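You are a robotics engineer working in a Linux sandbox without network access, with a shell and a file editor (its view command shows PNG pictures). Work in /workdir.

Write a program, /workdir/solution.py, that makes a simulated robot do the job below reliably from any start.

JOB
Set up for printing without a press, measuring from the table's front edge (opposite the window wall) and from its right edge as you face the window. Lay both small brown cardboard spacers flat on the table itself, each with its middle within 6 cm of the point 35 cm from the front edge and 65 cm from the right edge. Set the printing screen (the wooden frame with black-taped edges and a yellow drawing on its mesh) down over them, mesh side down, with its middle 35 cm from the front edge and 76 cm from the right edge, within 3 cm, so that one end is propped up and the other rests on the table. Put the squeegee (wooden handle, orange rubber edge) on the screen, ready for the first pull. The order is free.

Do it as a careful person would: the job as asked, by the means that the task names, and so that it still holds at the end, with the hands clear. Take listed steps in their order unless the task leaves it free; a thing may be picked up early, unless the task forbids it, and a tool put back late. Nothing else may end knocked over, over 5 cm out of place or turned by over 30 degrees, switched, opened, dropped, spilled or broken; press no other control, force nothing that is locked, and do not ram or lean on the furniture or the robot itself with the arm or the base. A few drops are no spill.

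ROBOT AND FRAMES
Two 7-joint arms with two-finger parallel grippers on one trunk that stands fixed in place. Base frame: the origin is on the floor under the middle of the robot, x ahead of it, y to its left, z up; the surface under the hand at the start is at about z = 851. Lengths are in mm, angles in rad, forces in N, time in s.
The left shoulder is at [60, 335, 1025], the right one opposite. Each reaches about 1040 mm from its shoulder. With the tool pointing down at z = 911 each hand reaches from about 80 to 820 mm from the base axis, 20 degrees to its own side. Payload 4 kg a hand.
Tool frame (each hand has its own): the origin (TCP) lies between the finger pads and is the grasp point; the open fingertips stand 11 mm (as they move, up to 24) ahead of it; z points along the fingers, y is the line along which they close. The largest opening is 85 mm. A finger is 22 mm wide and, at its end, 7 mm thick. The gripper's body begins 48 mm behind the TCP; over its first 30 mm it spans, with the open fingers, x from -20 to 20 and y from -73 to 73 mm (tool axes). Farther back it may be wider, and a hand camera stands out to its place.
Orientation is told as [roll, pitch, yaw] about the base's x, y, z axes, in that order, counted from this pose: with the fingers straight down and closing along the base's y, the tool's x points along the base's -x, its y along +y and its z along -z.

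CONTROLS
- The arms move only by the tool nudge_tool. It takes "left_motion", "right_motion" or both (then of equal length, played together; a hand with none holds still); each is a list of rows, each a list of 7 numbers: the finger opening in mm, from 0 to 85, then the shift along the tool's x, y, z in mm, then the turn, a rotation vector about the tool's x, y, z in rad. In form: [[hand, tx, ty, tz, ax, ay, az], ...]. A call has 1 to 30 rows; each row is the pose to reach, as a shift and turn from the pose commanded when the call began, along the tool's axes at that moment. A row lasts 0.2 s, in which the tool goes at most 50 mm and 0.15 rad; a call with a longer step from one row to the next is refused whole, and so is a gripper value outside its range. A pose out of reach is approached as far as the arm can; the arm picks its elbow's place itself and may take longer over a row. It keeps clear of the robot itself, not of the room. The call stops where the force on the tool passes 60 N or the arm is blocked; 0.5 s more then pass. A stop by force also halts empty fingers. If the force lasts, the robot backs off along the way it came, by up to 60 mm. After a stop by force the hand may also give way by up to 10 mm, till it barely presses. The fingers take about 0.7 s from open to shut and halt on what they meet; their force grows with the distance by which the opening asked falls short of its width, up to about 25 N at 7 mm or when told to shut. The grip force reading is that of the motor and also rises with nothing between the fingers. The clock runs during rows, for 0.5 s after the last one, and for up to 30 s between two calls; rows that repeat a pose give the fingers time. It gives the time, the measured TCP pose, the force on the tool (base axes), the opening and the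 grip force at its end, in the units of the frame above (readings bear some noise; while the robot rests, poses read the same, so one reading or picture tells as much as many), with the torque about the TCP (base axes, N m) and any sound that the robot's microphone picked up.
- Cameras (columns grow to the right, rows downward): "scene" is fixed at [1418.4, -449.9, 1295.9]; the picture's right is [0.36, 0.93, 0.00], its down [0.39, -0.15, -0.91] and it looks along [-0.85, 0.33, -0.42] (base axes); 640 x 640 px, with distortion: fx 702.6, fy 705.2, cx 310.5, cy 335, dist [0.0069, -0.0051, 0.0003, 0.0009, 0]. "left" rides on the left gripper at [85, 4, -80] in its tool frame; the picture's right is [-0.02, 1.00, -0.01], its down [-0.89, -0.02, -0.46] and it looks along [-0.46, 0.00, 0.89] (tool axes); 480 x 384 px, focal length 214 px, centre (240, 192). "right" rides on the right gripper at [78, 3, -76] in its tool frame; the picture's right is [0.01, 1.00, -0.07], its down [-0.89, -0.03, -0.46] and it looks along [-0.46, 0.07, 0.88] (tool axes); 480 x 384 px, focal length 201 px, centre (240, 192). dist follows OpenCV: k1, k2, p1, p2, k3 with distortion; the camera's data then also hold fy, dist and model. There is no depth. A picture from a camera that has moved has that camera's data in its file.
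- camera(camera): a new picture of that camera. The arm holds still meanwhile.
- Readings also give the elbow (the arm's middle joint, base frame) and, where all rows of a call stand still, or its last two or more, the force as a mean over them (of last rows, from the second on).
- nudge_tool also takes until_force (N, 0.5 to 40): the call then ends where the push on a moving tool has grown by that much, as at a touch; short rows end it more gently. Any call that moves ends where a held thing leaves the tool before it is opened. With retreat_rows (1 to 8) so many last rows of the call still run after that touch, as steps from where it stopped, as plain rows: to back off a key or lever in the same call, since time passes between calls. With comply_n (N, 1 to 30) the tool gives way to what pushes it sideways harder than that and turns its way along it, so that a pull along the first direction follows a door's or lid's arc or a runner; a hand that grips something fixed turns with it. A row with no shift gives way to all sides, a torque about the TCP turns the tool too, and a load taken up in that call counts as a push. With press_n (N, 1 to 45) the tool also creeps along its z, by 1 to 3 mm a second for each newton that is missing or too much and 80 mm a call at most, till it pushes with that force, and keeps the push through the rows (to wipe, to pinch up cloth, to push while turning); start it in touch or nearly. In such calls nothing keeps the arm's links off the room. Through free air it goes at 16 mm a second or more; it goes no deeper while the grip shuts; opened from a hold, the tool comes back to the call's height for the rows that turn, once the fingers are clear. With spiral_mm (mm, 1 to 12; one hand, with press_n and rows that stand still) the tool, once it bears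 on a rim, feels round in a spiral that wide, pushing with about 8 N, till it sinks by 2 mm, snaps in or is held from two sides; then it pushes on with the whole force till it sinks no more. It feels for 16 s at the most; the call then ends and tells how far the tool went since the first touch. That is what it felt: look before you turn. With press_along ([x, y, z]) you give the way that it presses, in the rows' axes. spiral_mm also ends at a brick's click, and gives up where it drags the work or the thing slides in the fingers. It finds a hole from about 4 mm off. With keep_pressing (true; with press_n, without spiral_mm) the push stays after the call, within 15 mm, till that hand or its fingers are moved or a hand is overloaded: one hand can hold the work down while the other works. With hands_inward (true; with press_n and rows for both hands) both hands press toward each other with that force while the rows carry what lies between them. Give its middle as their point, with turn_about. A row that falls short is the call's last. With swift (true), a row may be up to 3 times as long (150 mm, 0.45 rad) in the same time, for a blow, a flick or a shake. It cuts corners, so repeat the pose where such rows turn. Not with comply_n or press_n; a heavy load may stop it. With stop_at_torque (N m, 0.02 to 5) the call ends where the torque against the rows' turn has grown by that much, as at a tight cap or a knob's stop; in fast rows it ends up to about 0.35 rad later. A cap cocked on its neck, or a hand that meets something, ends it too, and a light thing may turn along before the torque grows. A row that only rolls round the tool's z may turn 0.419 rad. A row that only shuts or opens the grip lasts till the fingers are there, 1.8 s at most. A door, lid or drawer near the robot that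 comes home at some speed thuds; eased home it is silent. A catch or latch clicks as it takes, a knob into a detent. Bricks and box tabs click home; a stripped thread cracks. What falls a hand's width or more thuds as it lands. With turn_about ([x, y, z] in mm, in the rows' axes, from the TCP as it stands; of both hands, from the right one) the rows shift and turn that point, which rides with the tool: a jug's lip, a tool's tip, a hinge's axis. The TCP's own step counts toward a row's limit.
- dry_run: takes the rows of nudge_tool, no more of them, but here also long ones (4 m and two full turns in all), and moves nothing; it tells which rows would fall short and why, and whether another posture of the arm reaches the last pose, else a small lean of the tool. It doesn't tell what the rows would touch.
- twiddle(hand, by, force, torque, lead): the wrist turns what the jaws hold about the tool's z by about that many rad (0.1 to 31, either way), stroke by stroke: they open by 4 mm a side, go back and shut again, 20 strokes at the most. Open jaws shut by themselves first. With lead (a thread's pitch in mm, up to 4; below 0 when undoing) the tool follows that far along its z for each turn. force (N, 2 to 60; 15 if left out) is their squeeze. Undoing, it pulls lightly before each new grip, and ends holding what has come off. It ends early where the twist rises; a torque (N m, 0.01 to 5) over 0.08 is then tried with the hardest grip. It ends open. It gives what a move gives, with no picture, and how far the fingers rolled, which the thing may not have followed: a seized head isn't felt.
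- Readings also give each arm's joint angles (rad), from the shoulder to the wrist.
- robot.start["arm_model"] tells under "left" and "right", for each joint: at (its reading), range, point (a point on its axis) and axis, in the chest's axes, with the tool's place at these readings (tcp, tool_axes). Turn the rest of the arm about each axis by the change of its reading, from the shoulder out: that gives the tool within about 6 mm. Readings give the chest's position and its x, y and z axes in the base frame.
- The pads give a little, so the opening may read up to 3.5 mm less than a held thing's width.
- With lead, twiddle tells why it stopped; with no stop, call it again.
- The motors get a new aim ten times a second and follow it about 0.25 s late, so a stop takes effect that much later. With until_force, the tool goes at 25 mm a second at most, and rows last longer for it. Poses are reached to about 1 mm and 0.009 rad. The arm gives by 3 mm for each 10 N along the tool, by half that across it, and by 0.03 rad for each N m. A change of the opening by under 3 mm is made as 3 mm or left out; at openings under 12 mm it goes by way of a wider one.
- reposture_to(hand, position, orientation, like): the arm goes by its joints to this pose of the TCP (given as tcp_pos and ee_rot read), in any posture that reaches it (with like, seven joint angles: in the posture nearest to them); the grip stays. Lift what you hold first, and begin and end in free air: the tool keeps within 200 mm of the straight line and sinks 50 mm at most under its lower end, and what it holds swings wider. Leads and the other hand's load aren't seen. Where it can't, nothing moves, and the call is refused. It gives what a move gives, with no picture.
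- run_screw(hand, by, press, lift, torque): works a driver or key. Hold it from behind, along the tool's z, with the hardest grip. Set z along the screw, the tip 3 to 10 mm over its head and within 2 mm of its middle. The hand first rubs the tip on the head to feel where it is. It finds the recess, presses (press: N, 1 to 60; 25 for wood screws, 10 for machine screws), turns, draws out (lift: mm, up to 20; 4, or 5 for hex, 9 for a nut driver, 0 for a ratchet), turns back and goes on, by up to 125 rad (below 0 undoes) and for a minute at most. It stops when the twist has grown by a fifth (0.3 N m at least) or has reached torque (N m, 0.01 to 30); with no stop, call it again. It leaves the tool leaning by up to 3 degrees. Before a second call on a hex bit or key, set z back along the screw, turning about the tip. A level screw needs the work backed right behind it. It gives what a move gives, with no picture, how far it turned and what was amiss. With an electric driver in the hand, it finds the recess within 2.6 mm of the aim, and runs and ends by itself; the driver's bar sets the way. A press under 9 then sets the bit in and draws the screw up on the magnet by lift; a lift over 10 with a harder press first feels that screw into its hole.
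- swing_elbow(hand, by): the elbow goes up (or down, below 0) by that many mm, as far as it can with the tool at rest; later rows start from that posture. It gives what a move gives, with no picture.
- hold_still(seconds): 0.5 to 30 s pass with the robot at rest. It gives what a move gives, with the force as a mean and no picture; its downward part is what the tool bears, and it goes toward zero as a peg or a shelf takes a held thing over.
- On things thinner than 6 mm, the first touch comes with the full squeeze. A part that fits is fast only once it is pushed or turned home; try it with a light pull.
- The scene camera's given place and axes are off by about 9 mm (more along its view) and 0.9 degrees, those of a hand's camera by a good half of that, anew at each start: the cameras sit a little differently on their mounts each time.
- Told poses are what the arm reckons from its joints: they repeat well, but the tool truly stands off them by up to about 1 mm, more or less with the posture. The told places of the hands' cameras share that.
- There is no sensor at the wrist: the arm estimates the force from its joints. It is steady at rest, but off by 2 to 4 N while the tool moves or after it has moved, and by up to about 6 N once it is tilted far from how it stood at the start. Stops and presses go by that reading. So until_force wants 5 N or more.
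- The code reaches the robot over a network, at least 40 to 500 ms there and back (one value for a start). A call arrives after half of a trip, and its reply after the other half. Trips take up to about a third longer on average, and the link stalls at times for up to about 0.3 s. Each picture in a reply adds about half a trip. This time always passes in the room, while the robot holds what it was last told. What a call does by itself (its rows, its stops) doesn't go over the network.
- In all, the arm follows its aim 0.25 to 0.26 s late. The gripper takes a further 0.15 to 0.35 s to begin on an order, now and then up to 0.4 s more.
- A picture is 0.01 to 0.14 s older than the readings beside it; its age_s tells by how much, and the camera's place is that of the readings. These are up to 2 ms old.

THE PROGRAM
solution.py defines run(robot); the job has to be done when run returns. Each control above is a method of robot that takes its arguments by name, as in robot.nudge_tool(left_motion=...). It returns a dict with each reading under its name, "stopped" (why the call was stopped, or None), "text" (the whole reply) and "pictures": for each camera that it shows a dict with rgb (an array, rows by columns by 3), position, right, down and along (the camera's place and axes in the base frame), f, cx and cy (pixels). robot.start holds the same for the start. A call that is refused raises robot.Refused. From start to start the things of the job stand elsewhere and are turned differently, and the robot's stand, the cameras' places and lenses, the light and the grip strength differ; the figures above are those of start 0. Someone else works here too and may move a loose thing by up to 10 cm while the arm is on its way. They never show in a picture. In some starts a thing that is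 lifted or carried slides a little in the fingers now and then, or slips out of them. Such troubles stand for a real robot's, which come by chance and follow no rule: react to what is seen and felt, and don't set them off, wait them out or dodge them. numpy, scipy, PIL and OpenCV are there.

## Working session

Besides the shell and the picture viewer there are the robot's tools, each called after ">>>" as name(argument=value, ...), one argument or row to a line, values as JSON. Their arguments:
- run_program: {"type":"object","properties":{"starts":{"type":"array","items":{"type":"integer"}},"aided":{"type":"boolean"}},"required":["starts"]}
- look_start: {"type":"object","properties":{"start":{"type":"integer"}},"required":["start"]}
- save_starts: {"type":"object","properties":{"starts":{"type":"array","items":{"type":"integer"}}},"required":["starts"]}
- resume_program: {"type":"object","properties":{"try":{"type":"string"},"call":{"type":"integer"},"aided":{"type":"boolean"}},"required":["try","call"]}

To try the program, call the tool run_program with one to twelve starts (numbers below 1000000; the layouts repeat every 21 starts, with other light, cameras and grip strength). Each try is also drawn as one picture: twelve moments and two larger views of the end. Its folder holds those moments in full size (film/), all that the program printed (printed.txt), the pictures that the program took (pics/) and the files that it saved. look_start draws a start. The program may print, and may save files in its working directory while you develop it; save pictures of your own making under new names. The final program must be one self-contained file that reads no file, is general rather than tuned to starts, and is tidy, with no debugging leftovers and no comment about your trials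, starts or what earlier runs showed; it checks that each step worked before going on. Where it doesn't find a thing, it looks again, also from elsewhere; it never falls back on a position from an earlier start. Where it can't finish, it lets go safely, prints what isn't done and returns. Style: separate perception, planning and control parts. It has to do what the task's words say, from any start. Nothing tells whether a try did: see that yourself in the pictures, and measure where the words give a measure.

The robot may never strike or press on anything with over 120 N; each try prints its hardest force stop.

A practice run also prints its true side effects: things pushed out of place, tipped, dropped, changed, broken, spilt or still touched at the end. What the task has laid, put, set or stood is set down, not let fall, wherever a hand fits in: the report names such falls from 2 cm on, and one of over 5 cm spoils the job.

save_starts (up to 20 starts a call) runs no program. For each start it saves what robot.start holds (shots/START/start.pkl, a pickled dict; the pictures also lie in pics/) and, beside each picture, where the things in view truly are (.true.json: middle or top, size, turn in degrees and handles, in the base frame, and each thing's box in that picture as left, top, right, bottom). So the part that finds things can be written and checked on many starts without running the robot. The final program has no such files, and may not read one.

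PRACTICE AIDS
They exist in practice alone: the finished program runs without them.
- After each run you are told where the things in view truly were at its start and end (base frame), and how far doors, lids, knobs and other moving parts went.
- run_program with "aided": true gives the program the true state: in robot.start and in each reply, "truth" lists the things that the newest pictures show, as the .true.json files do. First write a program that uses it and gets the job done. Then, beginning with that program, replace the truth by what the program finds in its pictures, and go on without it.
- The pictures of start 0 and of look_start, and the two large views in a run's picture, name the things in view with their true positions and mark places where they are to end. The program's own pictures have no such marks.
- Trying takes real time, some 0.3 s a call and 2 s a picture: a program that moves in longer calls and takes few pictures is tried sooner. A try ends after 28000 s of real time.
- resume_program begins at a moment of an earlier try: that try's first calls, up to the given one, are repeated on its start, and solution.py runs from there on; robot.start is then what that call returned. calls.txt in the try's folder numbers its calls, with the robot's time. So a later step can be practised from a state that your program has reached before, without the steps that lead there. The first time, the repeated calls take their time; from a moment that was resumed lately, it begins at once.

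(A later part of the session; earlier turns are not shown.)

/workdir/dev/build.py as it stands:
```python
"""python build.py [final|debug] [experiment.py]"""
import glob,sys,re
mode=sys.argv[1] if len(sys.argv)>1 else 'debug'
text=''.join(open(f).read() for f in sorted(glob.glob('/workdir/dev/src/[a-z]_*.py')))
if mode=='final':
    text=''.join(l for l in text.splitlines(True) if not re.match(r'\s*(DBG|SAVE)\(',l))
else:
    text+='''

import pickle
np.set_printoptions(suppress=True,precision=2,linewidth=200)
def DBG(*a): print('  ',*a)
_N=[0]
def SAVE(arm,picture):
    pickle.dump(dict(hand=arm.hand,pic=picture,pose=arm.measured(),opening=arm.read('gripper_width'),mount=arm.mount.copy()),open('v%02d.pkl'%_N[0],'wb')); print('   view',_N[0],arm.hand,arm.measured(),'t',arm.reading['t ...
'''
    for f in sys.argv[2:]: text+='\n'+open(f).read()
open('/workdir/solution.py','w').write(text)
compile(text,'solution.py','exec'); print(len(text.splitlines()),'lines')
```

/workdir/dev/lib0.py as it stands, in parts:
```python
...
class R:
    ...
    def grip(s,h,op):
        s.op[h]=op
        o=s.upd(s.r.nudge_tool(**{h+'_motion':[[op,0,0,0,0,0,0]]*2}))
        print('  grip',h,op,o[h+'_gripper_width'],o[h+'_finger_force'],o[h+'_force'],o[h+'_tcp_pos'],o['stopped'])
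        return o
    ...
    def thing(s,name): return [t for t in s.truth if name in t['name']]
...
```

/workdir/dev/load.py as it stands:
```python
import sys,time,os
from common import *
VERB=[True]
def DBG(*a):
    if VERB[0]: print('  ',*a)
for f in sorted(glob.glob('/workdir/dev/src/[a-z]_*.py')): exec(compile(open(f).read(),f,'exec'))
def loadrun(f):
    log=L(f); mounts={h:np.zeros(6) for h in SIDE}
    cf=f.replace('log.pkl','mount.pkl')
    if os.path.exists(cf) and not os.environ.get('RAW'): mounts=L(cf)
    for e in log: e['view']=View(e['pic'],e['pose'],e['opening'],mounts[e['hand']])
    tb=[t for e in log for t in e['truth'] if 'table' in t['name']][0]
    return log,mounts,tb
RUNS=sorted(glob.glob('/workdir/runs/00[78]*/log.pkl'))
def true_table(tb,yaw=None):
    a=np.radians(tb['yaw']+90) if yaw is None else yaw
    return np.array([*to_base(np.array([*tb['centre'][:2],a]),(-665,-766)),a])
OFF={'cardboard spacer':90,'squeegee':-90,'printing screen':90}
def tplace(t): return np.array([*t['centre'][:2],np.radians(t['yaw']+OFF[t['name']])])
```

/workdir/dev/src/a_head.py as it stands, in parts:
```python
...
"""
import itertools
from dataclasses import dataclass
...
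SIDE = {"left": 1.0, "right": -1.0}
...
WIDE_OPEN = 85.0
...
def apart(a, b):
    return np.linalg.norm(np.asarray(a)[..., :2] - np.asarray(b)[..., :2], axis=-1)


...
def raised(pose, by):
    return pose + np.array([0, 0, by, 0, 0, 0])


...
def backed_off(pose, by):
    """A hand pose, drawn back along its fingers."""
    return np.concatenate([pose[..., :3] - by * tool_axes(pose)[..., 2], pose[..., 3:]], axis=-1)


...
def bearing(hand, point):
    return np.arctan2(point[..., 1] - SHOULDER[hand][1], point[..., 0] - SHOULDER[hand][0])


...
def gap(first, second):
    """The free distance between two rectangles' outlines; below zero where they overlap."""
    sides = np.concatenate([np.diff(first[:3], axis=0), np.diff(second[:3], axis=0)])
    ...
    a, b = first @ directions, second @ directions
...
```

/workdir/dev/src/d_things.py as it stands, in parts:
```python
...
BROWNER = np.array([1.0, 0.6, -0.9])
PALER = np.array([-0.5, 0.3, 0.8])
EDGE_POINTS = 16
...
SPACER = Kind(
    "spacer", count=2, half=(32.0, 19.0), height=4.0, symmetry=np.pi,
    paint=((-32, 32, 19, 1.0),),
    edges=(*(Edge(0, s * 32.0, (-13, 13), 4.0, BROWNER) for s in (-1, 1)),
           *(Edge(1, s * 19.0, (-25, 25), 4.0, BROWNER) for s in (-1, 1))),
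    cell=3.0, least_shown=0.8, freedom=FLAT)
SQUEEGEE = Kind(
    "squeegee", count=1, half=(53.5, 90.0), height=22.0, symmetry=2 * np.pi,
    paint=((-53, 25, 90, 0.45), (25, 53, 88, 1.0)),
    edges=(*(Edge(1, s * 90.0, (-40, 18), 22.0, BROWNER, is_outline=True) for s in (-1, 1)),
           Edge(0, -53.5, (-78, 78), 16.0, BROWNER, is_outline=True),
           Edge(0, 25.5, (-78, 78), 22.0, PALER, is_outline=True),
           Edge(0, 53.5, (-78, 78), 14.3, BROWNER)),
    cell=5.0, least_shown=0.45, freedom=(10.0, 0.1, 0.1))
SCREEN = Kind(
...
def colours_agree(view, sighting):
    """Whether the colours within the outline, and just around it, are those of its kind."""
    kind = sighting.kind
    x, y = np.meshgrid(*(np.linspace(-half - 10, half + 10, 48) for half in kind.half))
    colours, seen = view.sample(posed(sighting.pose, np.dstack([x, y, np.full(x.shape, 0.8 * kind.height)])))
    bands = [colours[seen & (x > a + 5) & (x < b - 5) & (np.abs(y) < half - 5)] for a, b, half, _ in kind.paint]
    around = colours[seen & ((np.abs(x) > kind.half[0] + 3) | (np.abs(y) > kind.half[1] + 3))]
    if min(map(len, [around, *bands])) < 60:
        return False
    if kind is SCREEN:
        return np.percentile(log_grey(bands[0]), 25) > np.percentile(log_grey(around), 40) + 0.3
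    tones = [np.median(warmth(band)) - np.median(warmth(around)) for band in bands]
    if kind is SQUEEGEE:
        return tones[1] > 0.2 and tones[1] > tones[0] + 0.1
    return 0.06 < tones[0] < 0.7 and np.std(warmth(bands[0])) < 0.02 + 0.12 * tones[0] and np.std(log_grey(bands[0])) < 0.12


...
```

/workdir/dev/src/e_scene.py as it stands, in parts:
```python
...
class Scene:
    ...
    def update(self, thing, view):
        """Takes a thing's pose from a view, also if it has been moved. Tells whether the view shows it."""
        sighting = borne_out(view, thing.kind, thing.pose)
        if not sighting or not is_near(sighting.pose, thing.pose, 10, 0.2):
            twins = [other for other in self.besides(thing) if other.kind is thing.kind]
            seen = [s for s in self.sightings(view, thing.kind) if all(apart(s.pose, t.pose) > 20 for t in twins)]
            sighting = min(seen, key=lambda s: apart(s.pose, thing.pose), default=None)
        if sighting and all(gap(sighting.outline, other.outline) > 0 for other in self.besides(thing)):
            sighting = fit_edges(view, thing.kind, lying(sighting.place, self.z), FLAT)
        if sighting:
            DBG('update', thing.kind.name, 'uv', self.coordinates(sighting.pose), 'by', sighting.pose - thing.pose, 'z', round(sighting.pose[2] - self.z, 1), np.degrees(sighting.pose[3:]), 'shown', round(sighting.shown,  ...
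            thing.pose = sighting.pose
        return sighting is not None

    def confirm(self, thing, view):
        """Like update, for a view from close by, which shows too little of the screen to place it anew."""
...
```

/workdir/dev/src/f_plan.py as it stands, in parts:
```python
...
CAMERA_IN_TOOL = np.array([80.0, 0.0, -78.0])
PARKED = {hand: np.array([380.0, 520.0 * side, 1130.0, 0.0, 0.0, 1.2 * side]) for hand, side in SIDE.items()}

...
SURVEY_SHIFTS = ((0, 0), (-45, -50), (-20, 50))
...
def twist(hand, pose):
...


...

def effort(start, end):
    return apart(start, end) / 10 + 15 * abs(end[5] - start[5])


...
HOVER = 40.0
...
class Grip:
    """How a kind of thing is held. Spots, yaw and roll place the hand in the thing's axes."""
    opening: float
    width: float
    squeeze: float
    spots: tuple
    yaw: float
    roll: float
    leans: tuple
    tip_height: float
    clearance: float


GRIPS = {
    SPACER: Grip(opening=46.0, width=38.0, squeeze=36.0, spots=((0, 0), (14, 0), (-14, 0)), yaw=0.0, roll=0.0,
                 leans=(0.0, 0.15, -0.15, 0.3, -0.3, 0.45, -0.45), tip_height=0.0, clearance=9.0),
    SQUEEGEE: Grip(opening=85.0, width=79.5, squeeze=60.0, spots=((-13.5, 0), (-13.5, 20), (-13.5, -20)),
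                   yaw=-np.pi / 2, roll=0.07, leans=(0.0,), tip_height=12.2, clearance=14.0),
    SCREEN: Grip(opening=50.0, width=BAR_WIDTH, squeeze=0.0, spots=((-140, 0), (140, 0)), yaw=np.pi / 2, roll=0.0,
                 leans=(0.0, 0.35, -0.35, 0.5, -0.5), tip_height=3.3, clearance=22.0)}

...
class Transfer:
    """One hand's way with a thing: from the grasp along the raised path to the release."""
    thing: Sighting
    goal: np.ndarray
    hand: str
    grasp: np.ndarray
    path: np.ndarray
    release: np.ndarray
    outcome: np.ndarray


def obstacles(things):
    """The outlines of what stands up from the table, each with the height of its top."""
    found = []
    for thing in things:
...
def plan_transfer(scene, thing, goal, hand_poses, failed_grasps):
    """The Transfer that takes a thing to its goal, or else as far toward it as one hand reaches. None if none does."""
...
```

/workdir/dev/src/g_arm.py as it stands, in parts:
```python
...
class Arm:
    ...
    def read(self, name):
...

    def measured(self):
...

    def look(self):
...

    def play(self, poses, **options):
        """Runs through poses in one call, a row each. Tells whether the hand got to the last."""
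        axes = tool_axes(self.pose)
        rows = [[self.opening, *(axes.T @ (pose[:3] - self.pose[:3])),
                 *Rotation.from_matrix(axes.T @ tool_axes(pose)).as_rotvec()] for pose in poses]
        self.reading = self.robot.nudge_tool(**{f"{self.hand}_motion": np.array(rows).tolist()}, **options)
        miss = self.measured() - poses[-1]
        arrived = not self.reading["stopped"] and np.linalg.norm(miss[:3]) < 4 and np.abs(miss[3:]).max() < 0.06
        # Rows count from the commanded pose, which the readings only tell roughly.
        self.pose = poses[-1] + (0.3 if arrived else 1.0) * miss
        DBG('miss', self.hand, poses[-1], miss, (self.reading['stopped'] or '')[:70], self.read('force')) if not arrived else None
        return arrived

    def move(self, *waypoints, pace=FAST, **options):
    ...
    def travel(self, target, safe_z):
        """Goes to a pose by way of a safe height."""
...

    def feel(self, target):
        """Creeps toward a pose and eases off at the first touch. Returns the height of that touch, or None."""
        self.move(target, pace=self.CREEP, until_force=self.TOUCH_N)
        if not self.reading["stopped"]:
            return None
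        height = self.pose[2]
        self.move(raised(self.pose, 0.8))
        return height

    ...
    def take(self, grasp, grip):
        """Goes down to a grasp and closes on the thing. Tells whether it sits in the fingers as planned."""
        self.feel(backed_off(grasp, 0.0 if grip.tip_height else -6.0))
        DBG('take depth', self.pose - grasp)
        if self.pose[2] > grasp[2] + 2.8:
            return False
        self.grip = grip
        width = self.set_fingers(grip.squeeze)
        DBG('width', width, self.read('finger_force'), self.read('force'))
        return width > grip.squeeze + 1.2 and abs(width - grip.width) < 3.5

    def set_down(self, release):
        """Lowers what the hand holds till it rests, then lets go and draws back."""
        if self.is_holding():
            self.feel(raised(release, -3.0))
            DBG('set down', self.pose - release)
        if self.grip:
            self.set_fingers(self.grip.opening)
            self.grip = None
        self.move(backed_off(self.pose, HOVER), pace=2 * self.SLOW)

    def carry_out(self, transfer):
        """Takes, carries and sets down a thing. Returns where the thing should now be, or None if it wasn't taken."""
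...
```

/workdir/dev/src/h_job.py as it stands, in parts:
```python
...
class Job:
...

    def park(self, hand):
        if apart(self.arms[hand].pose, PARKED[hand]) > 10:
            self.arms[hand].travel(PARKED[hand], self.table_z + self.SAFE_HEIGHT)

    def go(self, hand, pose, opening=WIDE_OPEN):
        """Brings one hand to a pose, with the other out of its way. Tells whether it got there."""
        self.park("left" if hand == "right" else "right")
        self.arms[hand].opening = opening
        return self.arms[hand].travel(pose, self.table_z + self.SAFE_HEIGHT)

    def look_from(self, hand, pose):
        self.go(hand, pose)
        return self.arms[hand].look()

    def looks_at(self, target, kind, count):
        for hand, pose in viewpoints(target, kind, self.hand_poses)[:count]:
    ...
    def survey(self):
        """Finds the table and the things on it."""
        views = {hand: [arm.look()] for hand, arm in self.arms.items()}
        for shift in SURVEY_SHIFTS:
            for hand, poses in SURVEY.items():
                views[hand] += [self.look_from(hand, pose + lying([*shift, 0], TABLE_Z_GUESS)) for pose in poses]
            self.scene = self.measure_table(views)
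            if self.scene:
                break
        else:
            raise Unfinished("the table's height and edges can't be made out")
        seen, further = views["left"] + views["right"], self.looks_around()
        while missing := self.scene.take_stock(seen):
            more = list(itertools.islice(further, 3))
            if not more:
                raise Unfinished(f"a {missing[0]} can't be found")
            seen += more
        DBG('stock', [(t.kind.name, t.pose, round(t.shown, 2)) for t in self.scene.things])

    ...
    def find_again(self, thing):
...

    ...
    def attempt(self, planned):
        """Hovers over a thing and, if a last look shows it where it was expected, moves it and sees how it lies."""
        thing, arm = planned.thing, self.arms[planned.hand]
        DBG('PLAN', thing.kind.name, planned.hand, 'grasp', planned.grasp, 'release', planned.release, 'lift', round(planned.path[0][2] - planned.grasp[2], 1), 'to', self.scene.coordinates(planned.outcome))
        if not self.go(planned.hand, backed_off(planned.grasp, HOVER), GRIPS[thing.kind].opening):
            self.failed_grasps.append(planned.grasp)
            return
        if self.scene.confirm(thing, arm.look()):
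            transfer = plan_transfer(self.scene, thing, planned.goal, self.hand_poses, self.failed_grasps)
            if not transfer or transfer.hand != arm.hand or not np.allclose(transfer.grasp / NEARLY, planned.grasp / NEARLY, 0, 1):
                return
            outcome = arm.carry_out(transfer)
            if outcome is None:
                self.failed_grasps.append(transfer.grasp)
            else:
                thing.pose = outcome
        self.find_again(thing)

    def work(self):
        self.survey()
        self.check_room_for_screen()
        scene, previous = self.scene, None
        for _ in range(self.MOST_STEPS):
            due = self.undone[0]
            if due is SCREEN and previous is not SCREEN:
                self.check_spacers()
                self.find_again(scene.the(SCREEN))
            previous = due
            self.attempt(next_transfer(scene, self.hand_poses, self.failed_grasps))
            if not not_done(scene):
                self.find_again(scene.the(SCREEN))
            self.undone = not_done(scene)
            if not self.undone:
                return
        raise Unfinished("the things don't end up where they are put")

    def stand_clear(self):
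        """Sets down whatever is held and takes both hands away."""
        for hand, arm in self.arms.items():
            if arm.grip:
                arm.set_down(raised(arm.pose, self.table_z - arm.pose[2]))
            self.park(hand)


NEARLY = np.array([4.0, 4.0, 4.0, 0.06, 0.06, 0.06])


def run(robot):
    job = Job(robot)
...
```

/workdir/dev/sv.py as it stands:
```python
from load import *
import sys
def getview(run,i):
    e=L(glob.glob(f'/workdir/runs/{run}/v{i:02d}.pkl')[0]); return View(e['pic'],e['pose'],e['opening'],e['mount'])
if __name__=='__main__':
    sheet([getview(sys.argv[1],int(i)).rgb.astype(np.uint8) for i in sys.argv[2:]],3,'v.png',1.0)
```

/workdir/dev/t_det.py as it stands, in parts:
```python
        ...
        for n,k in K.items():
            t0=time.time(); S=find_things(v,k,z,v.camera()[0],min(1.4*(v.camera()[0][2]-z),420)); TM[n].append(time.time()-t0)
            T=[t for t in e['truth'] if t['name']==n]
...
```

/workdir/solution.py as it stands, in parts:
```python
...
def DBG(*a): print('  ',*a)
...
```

```bash
cd /workdir/dev
sed -i 's/find_things(v,k,z,v.camera()\[0\],min(1.4\*(v.camera()\[0\]\[2\]-z),420))/find_things(v,k,z)/' t_det.py
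nproc; time python t_det.py > o_a.txt; 
python - <<'E'
p='src/d_things.py'; s=open(p).read()
s=s.replace("PALER = np.array([-0.5, 0.3, 0.8])","LESS_ORANGE = np.array([-1.0, 1.4, -0.3])").replace("PALER","LESS_ORANGE")
s=s.replace('''    if kind is SQUEEGEE:
        return tones[1] > 0.2 and tones[1] > tones[0] + 0.1
''','''    if kind is SQUEEGEE:
        return max(tones) > 0.15 and np.median(bands[0] @ LESS_ORANGE) > np.median(bands[1] @ LESS_ORANGE) + 18
''')
open(p,'w').write(s)
E
python t_det.py > o_b.txt; paste -d'|' <(grep -E 'FALSE|MISS' o_a.txt | cut -c1-90) <(grep -E 'FALSE|MISS' o_b.txt| cut -c1-90) | column -t -s'|'; grep -h mean o_a.txt; grep -h squee o_b.txt | grep mean
```

```text
2
Still running in the background as job /tmp/bash_jobs.1000/98733006f134 (pid 2658).
real	7m0.178s
user	6m56.202s
sys	0m1.579s
```

```bash
cd /workdir/dev && python - <<'E'
p='src/f_plan.py'; s=open(p).read()
s=s.replace("np.array([380.0, 520.0 * side, 1130.0, 0.0, 0.0, 1.2 * side])","np.array([430.0, 550.0 * side, 1120.0, 0.0, 0.0, 1.8 * side])")
s=s.replace('''def effort(start, end):''','''def upright_posture(hand, pose):
    """Rough joint angles for a pose with the elbow straight above the arm, from where it moves most freely."""
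    return np.array([-SIDE[hand] * bearing(hand, pose), 0.35, 0.0, 1.25, 0.0, 1.55, np.pi - twist(hand, pose)])


def effort(start, end):''')
s=s.replace('''    tip_height: float
    clearance: float
''','''    tip_height: float
    clearance: float
    landing_force: float
''')
s=s.replace("tip_height=0.0, clearance=9.0)","tip_height=0.0, clearance=9.0, landing_force=6.0)").replace("tip_height=12.2, clearance=14.0)","tip_height=12.2, clearance=14.0, landing_force=6.0)").replace("tip_height=3.3, clearance=22.0)","tip_height=3.3, clearance=22.0, landing_force=12.0)")
open(p,'w').write(s)
p='src/g_arm.py'; s=open(p).read()
s=s.replace('''    def feel(self, target):
        """Creeps toward a pose and eases off at the first touch. Returns the height of that touch, or None."""
        self.move(target, pace=self.CREEP, until_force=self.TOUCH_N)
''','''    def park(self, safe_z):
        """Goes out of the other arm's way, and there into the upright posture if it has left it."""
        pose = PARKED[self.hand]
        posture = upright_posture(self.hand, pose)
        if apart(self.pose, pose) > 10:
            self.travel(pose, safe_z)
            if np.abs(self.read("joint angles") - posture).max() > 0.5 and self.pose[2] > safe_z + 50:
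                DBG('reposture', self.hand, self.read("joint angles"))
                with contextlib.suppress(self.robot.Refused):
                    self.reading = self.robot.reposture_to(hand=self.hand, position=pose[:3].tolist(),
                                                           orientation=pose[3:].tolist(), like=posture.tolist())
                    self.pose = self.measured()
                DBG('   ->', self.read("joint angles"), self.pose)

    def feel(self, target, force=TOUCH_N):
        """Creeps toward a pose and eases off at the first touch. Returns the height of that touch, or None."""
        self.move(target, pace=self.CREEP, until_force=force)
''')
s=s.replace("self.feel(raised(release, -3.0))","self.feel(raised(release, -2.0), self.grip.landing_force)")
s=s.replace("self.read('force')) if not arrived","self.read('force'), [l[40:200] for l in self.reading['text'].splitlines() if 'out of reach' in l], self.read('joint angles') if not self.reading['stopped'] else '') if not arrived and 'as was asked' not in (self.reading['stopped'] or '')")
open(p,'w').write(s)
p='src/a_head.py'; s=open(p).read()
s=s.replace("import itertools","import contextlib\nimport itertools")
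open(p,'w').write(s)
p='src/h_job.py'; s=open(p).read()
old=s[s.index("    def park(self"):s.index("    def look_from")]
new='''    def go(self, hand, pose, opening=WIDE_OPEN):
        """Brings one hand to a pose, with the other out of its way. Tells whether it got there."""
        arm, safe_z = self.arms[hand], self.table_z + self.SAFE_HEIGHT
        self.arms["left" if hand == "right" else "right"].park(safe_z)
        arm.opening = opening
        if arm.travel(pose, safe_z):
            return True
        arm.park(safe_z)
        return arm.travel(pose, safe_z)

'''
s=s.replace(old,new)
s=s.replace('''        for shift in SURVEY_SHIFTS:
''','''        self.stand_clear()
        for shift in SURVEY_SHIFTS:
''')
s=s.replace('''        for hand, arm in self.arms.items():
            if arm.grip:
                arm.set_down(raised(arm.pose, self.table_z - arm.pose[2]))
            self.park(hand)
''','''        for arm in self.arms.values():
            if arm.grip:
                arm.set_down(raised(arm.pose, self.table_z - arm.pose[2]))
            arm.park(self.table_z + self.SAFE_HEIGHT)
''')
old=s[s.index("        if not self.go(planned.hand"):s.index("    def work(")]
new='''        hovering = self.go(planned.hand, backed_off(planned.grasp, HOVER), GRIPS[thing.kind].opening)
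        outcome = None
        if hovering and self.scene.confirm(thing, arm.look()):
            transfer = plan_transfer(self.scene, thing, planned.goal, self.hand_poses, self.failed_grasps)
            if not (transfer and transfer.starts_like(planned)):
                return
            outcome = arm.carry_out(transfer)
        if outcome is None:
            self.failed_grasps.append(planned.grasp)
        else:
            thing.pose = outcome
        self.find_again(thing)

'''
s=s.replace(old,new).replace('''NEARLY = np.array([4.0, 4.0, 4.0, 0.06, 0.06, 0.06])


''','')
open(p,'w').write(s)
p='src/f_plan.py'; s=open(p).read()
s=s.replace('''    outcome: np.ndarray
''','''    outcome: np.ndarray

    def starts_like(self, other):
        difference = np.abs(self.grasp - other.grasp)
        return self.hand == other.hand and difference[:3].max() < 5 and difference[3:].max() < 0.06
''')
open(p,'w').write(s)
p='src/g_arm.py'; s=open(p).read()
s=s.replace('''        self.feel(backed_off(grasp, 0.0 if''','''        self.move(backed_off(grasp, 0.7 * HOVER), pace=self.SLOW)
        self.feel(backed_off(grasp, 0.0 if''')
open(p,'w').write(s)
p='src/e_scene.py'; s=open(p).read()
s=s.replace('''        if sighting and all(gap(''','''        DBG('free fit', round(sighting.pose[2] - self.z, 1), np.degrees(sighting.pose[3:5])) if sighting and thing.kind is not SPACER else None
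        if sighting and all(gap(''')
open(p,'w').write(s)
E
```

```text
(no output)
```

```bash
cd /workdir/dev; grep -E 'FALSE|MISS' o_a.txt | grep squee | cut -c1-80; echo; grep -E 'FALSE|MISS' o_b.txt | grep squee | cut -c1-80; grep -h mean o_a.txt | grep -v spacer | cut -c1-200; echo; grep -h "^('squee" o_b.txt | cut -c1-200; python build.py debug
```

```text
FALSE 007_start1/l 17 squeegee [143. 218.] [14. 60.] -180 0.5
MISS 007_start1/l 17 squeegee 0.7
FALSE 007_start3/l 4 squeegee [159. 343.] [-2. -7.] 1 0.49
MISS 007_start3/l 8 squeegee 0.74
FALSE 008_start10/ 1 squeegee [142.  87.] [1. 8.] 0 0.8
FALSE 008_start16/ 13 squeegee [123. 252.] [ 8. -1.] 0 0.56
MISS 008_start18/ 9 squeegee 1.0
FALSE 008_start18/ 18 squeegee [111. 174.] [ 7. -8.] 0 0.49
MISS 008_start18/ 18 squeegee 0.74
FALSE 008_start2/l 4 squeegee [154. 391.] [-2. -7.] 1 0.8
MISS 008_start2/l 10 squeegee 0.72
MISS 008_start4/l 4 squeegee 0.78
MISS 008_start4/l 7 squeegee 0.81
MISS 008_start4/l 8 squeegee 0.72
MISS 008_start4/l 10 squeegee 1.0
FALSE 008_start4/l 11 squeegee [109. 365.] [ 2. -9.] -1 0.57
MISS 008_start4/l 18 squeegee 1.0
MISS 008_start5/l 11 squeegee 1.0
MISS 008_start6/l 11 squeegee 0.96
MISS 008_start7/l 13 squeegee 0.78
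FALSE 008_start7/l 17 squeegee [218. 147.] [-0. -7.] 0 0.48
FALSE 008_start7/l 18 squeegee [230. 151.] [-10.   1.] 0 0.51
MISS 008_start7/l 18 squeegee 0.7
MISS 008_start8/l 8 squeegee 0.75

FALSE 007_start1/l 17 squeegee [138. 217.] [13. 65.] -180 0.56
MISS 007_start1/l 17 squeegee 0.7
FALSE 007_start3/l 4 squeegee [160. 343.] [-3. -7.] 1 0.49
MISS 007_start3/l 8 squeegee 0.74
FALSE 008_start10/ 1 squeegee [143.  87.] [1. 8.] 0 0.8
FALSE 008_start16/ 13 squeegee [123. 252.] [ 8. -1.] 0 0.56
FALSE 008_start18/ 18 squeegee [111. 174.] [ 7. -8.] 0 0.49
MISS 008_start18/ 18 squeegee 0.74
FALSE 008_start2/l 4 squeegee [154. 391.] [-2. -7.] 1 0.8
MISS 008_start2/l 10 squeegee 0.72
MISS 008_start4/l 4 squeegee 0.78
MISS 008_start4/l 7 squeegee 0.81
MISS 008_start4/l 8 squeegee 0.72
MISS 008_start4/l 10 squeegee 1.0
FALSE 008_start4/l 11 squeegee [109. 365.] [ 2. -9.] -1 0.57
MISS 008_start4/l 18 squeegee 1.0
MISS 008_start5/l 11 squeegee 1.0
MISS 008_start6/l 11 squeegee 0.96
MISS 008_start7/l 13 squeegee 0.78
FALSE 008_start7/l 17 squeegee [218. 147.] [-0. -7.] 0 0.46
MISS 008_start8/l 8 squeegee 0.75
('printing screen', 'schigh') 13 mean [-1.3  2.3  0.   0.1  0.  -0. ] sd [0.6 1.  0.2 0.7 0.1 0. ] max [2.5 4.7 0.4 1.7 0.1 0. ]
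('printing screen', 'survey') 11 mean [-1.3  2.8  0.1  0.1 -0.   0. ] sd [0.5 1.2 0.2 0.6 0.1 0. ] max [2.5 5.2 0.5 1.3 0.2 0. ]
('squeegee', 'schigh') 7 mean [-0.6 -1.8  0.2  1.9  0.4  0.5] sd [1.3 2.4 0.5 2.5 0.5 1.5] max [2.9 5.7 0.9 5.9 1.3 4. ]
('squeegee', 'sqhigh') 14 mean [-0.2 -0.  -0.1  1.1 -0.4 -0.4] sd [0.5 0.7 0.3 0.6 0.8 0.1] max [1.1 1.8 0.4 2.2 1.1 0.6]
('squeegee', 'squeegee') 12 mean [-0.4  0.  -0.1  0.6 -0.2 -0.2] sd [0.4 0.7 0.3 0.3 0.5 0.1] max [1.1 2.  0.4 1.3 0.7 0.4]
('squeegee', 'survey') 62 mean [ 0.1  0.2 -0.1  2.1 -0.1  0.3] sd [1.5 1.9 0.5 1.7 0.9 1.2] max [4.7 5.9 1.6 6.7 2.4 3.2]

('squeegee', 'schigh') 8 mean [-0.6 -1.5  0.2  1.7  0.3  0.3] sd [1.2 2.2 0.5 2.2 0.4 1.5] max [2.8 5.2 0.8 5.5 1.2 4. ]
('squeegee', 'sqhigh') 14 mean [-0.2 -0.  -0.1  1.1 -0.4 -0.5] sd [0.5 0.7 0.3 0.6 0.7 0.3] max [1.1 1.8 0.4 2.2 1.1 1. ]
('squeegee', 'squeegee') 12 mean [-0.4  0.  -0.   0.6 -0.2 -0.3] sd [0.4 0.7 0.3 0.3 0.5 0.1] max [1.1 2.1 0.5 1.2 0.7 0.5]
('squeegee', 'survey') 63 mean [ 0.1  0.3 -0.1  2.1 -0.1  0.2] sd [1.5 1.9 0.5 1.7 0.9 1.3] max [4.7 5.8 1.6 6.7 2.4 3.2]
1233 lines
```

```bash
cd /workdir/dev; sed -i 's/cell=5.0, least_shown=0.45/cell=5.0, least_shown=0.7/' src/d_things.py; python build.py debug; cat > rep.py <<'E'
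"""digest of a batch's logs"""
import sys,glob,re
for d in sorted(glob.glob(f'/workdir/runs/{sys.argv[1]}_start*'),key=lambda d:int(d.split('start')[1])):
    L=open(d+'/printed.txt').read().splitlines()
    print('==',d[14:],'views',sum(l.startswith('   view') for l in L),'plans',' '.join(l.split()[1][:2]+l.split()[2][0].upper() for l in L if 'PLAN' in l),'|',L[-1][:90])
    for i,l in enumerate(L):
        if re.match(r'\s+(miss|reposture|NOTE)',l) or 'Traceback' in l: print('  ',l[:260])
        if 'bare until' in l and not 930<float(l.split()[-1])<950: print(l)
        if 'update screen' in l: print('    ',L[i-1].strip(),l.split('by')[0].strip()[14:],l[-10:]) if len(sys.argv)>2 else None
        if l.startswith('   view') and i+1<len(L) and L[i+1].startswith('   view') and int(l.split()[1])>13: print('   NOTHING in',l[:80])
        if 'set down' in l:
            dz=float(l.replace('[',' ').split()[4])
            if dz>3: print('   early',l)
        if 'take depth' in l:
            dz=float(l.replace('[',' ').split()[4])
            if abs(dz)>1.5: print('   depth',l)
        if 'update' in l:
            by=[float(x) for x in l.split('by [')[1].split(']')[0].split()]
            if max(abs(by[0]),abs(by[1]))>4: print('   moved',l[:110])
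E
```

```text
1233 lines
```

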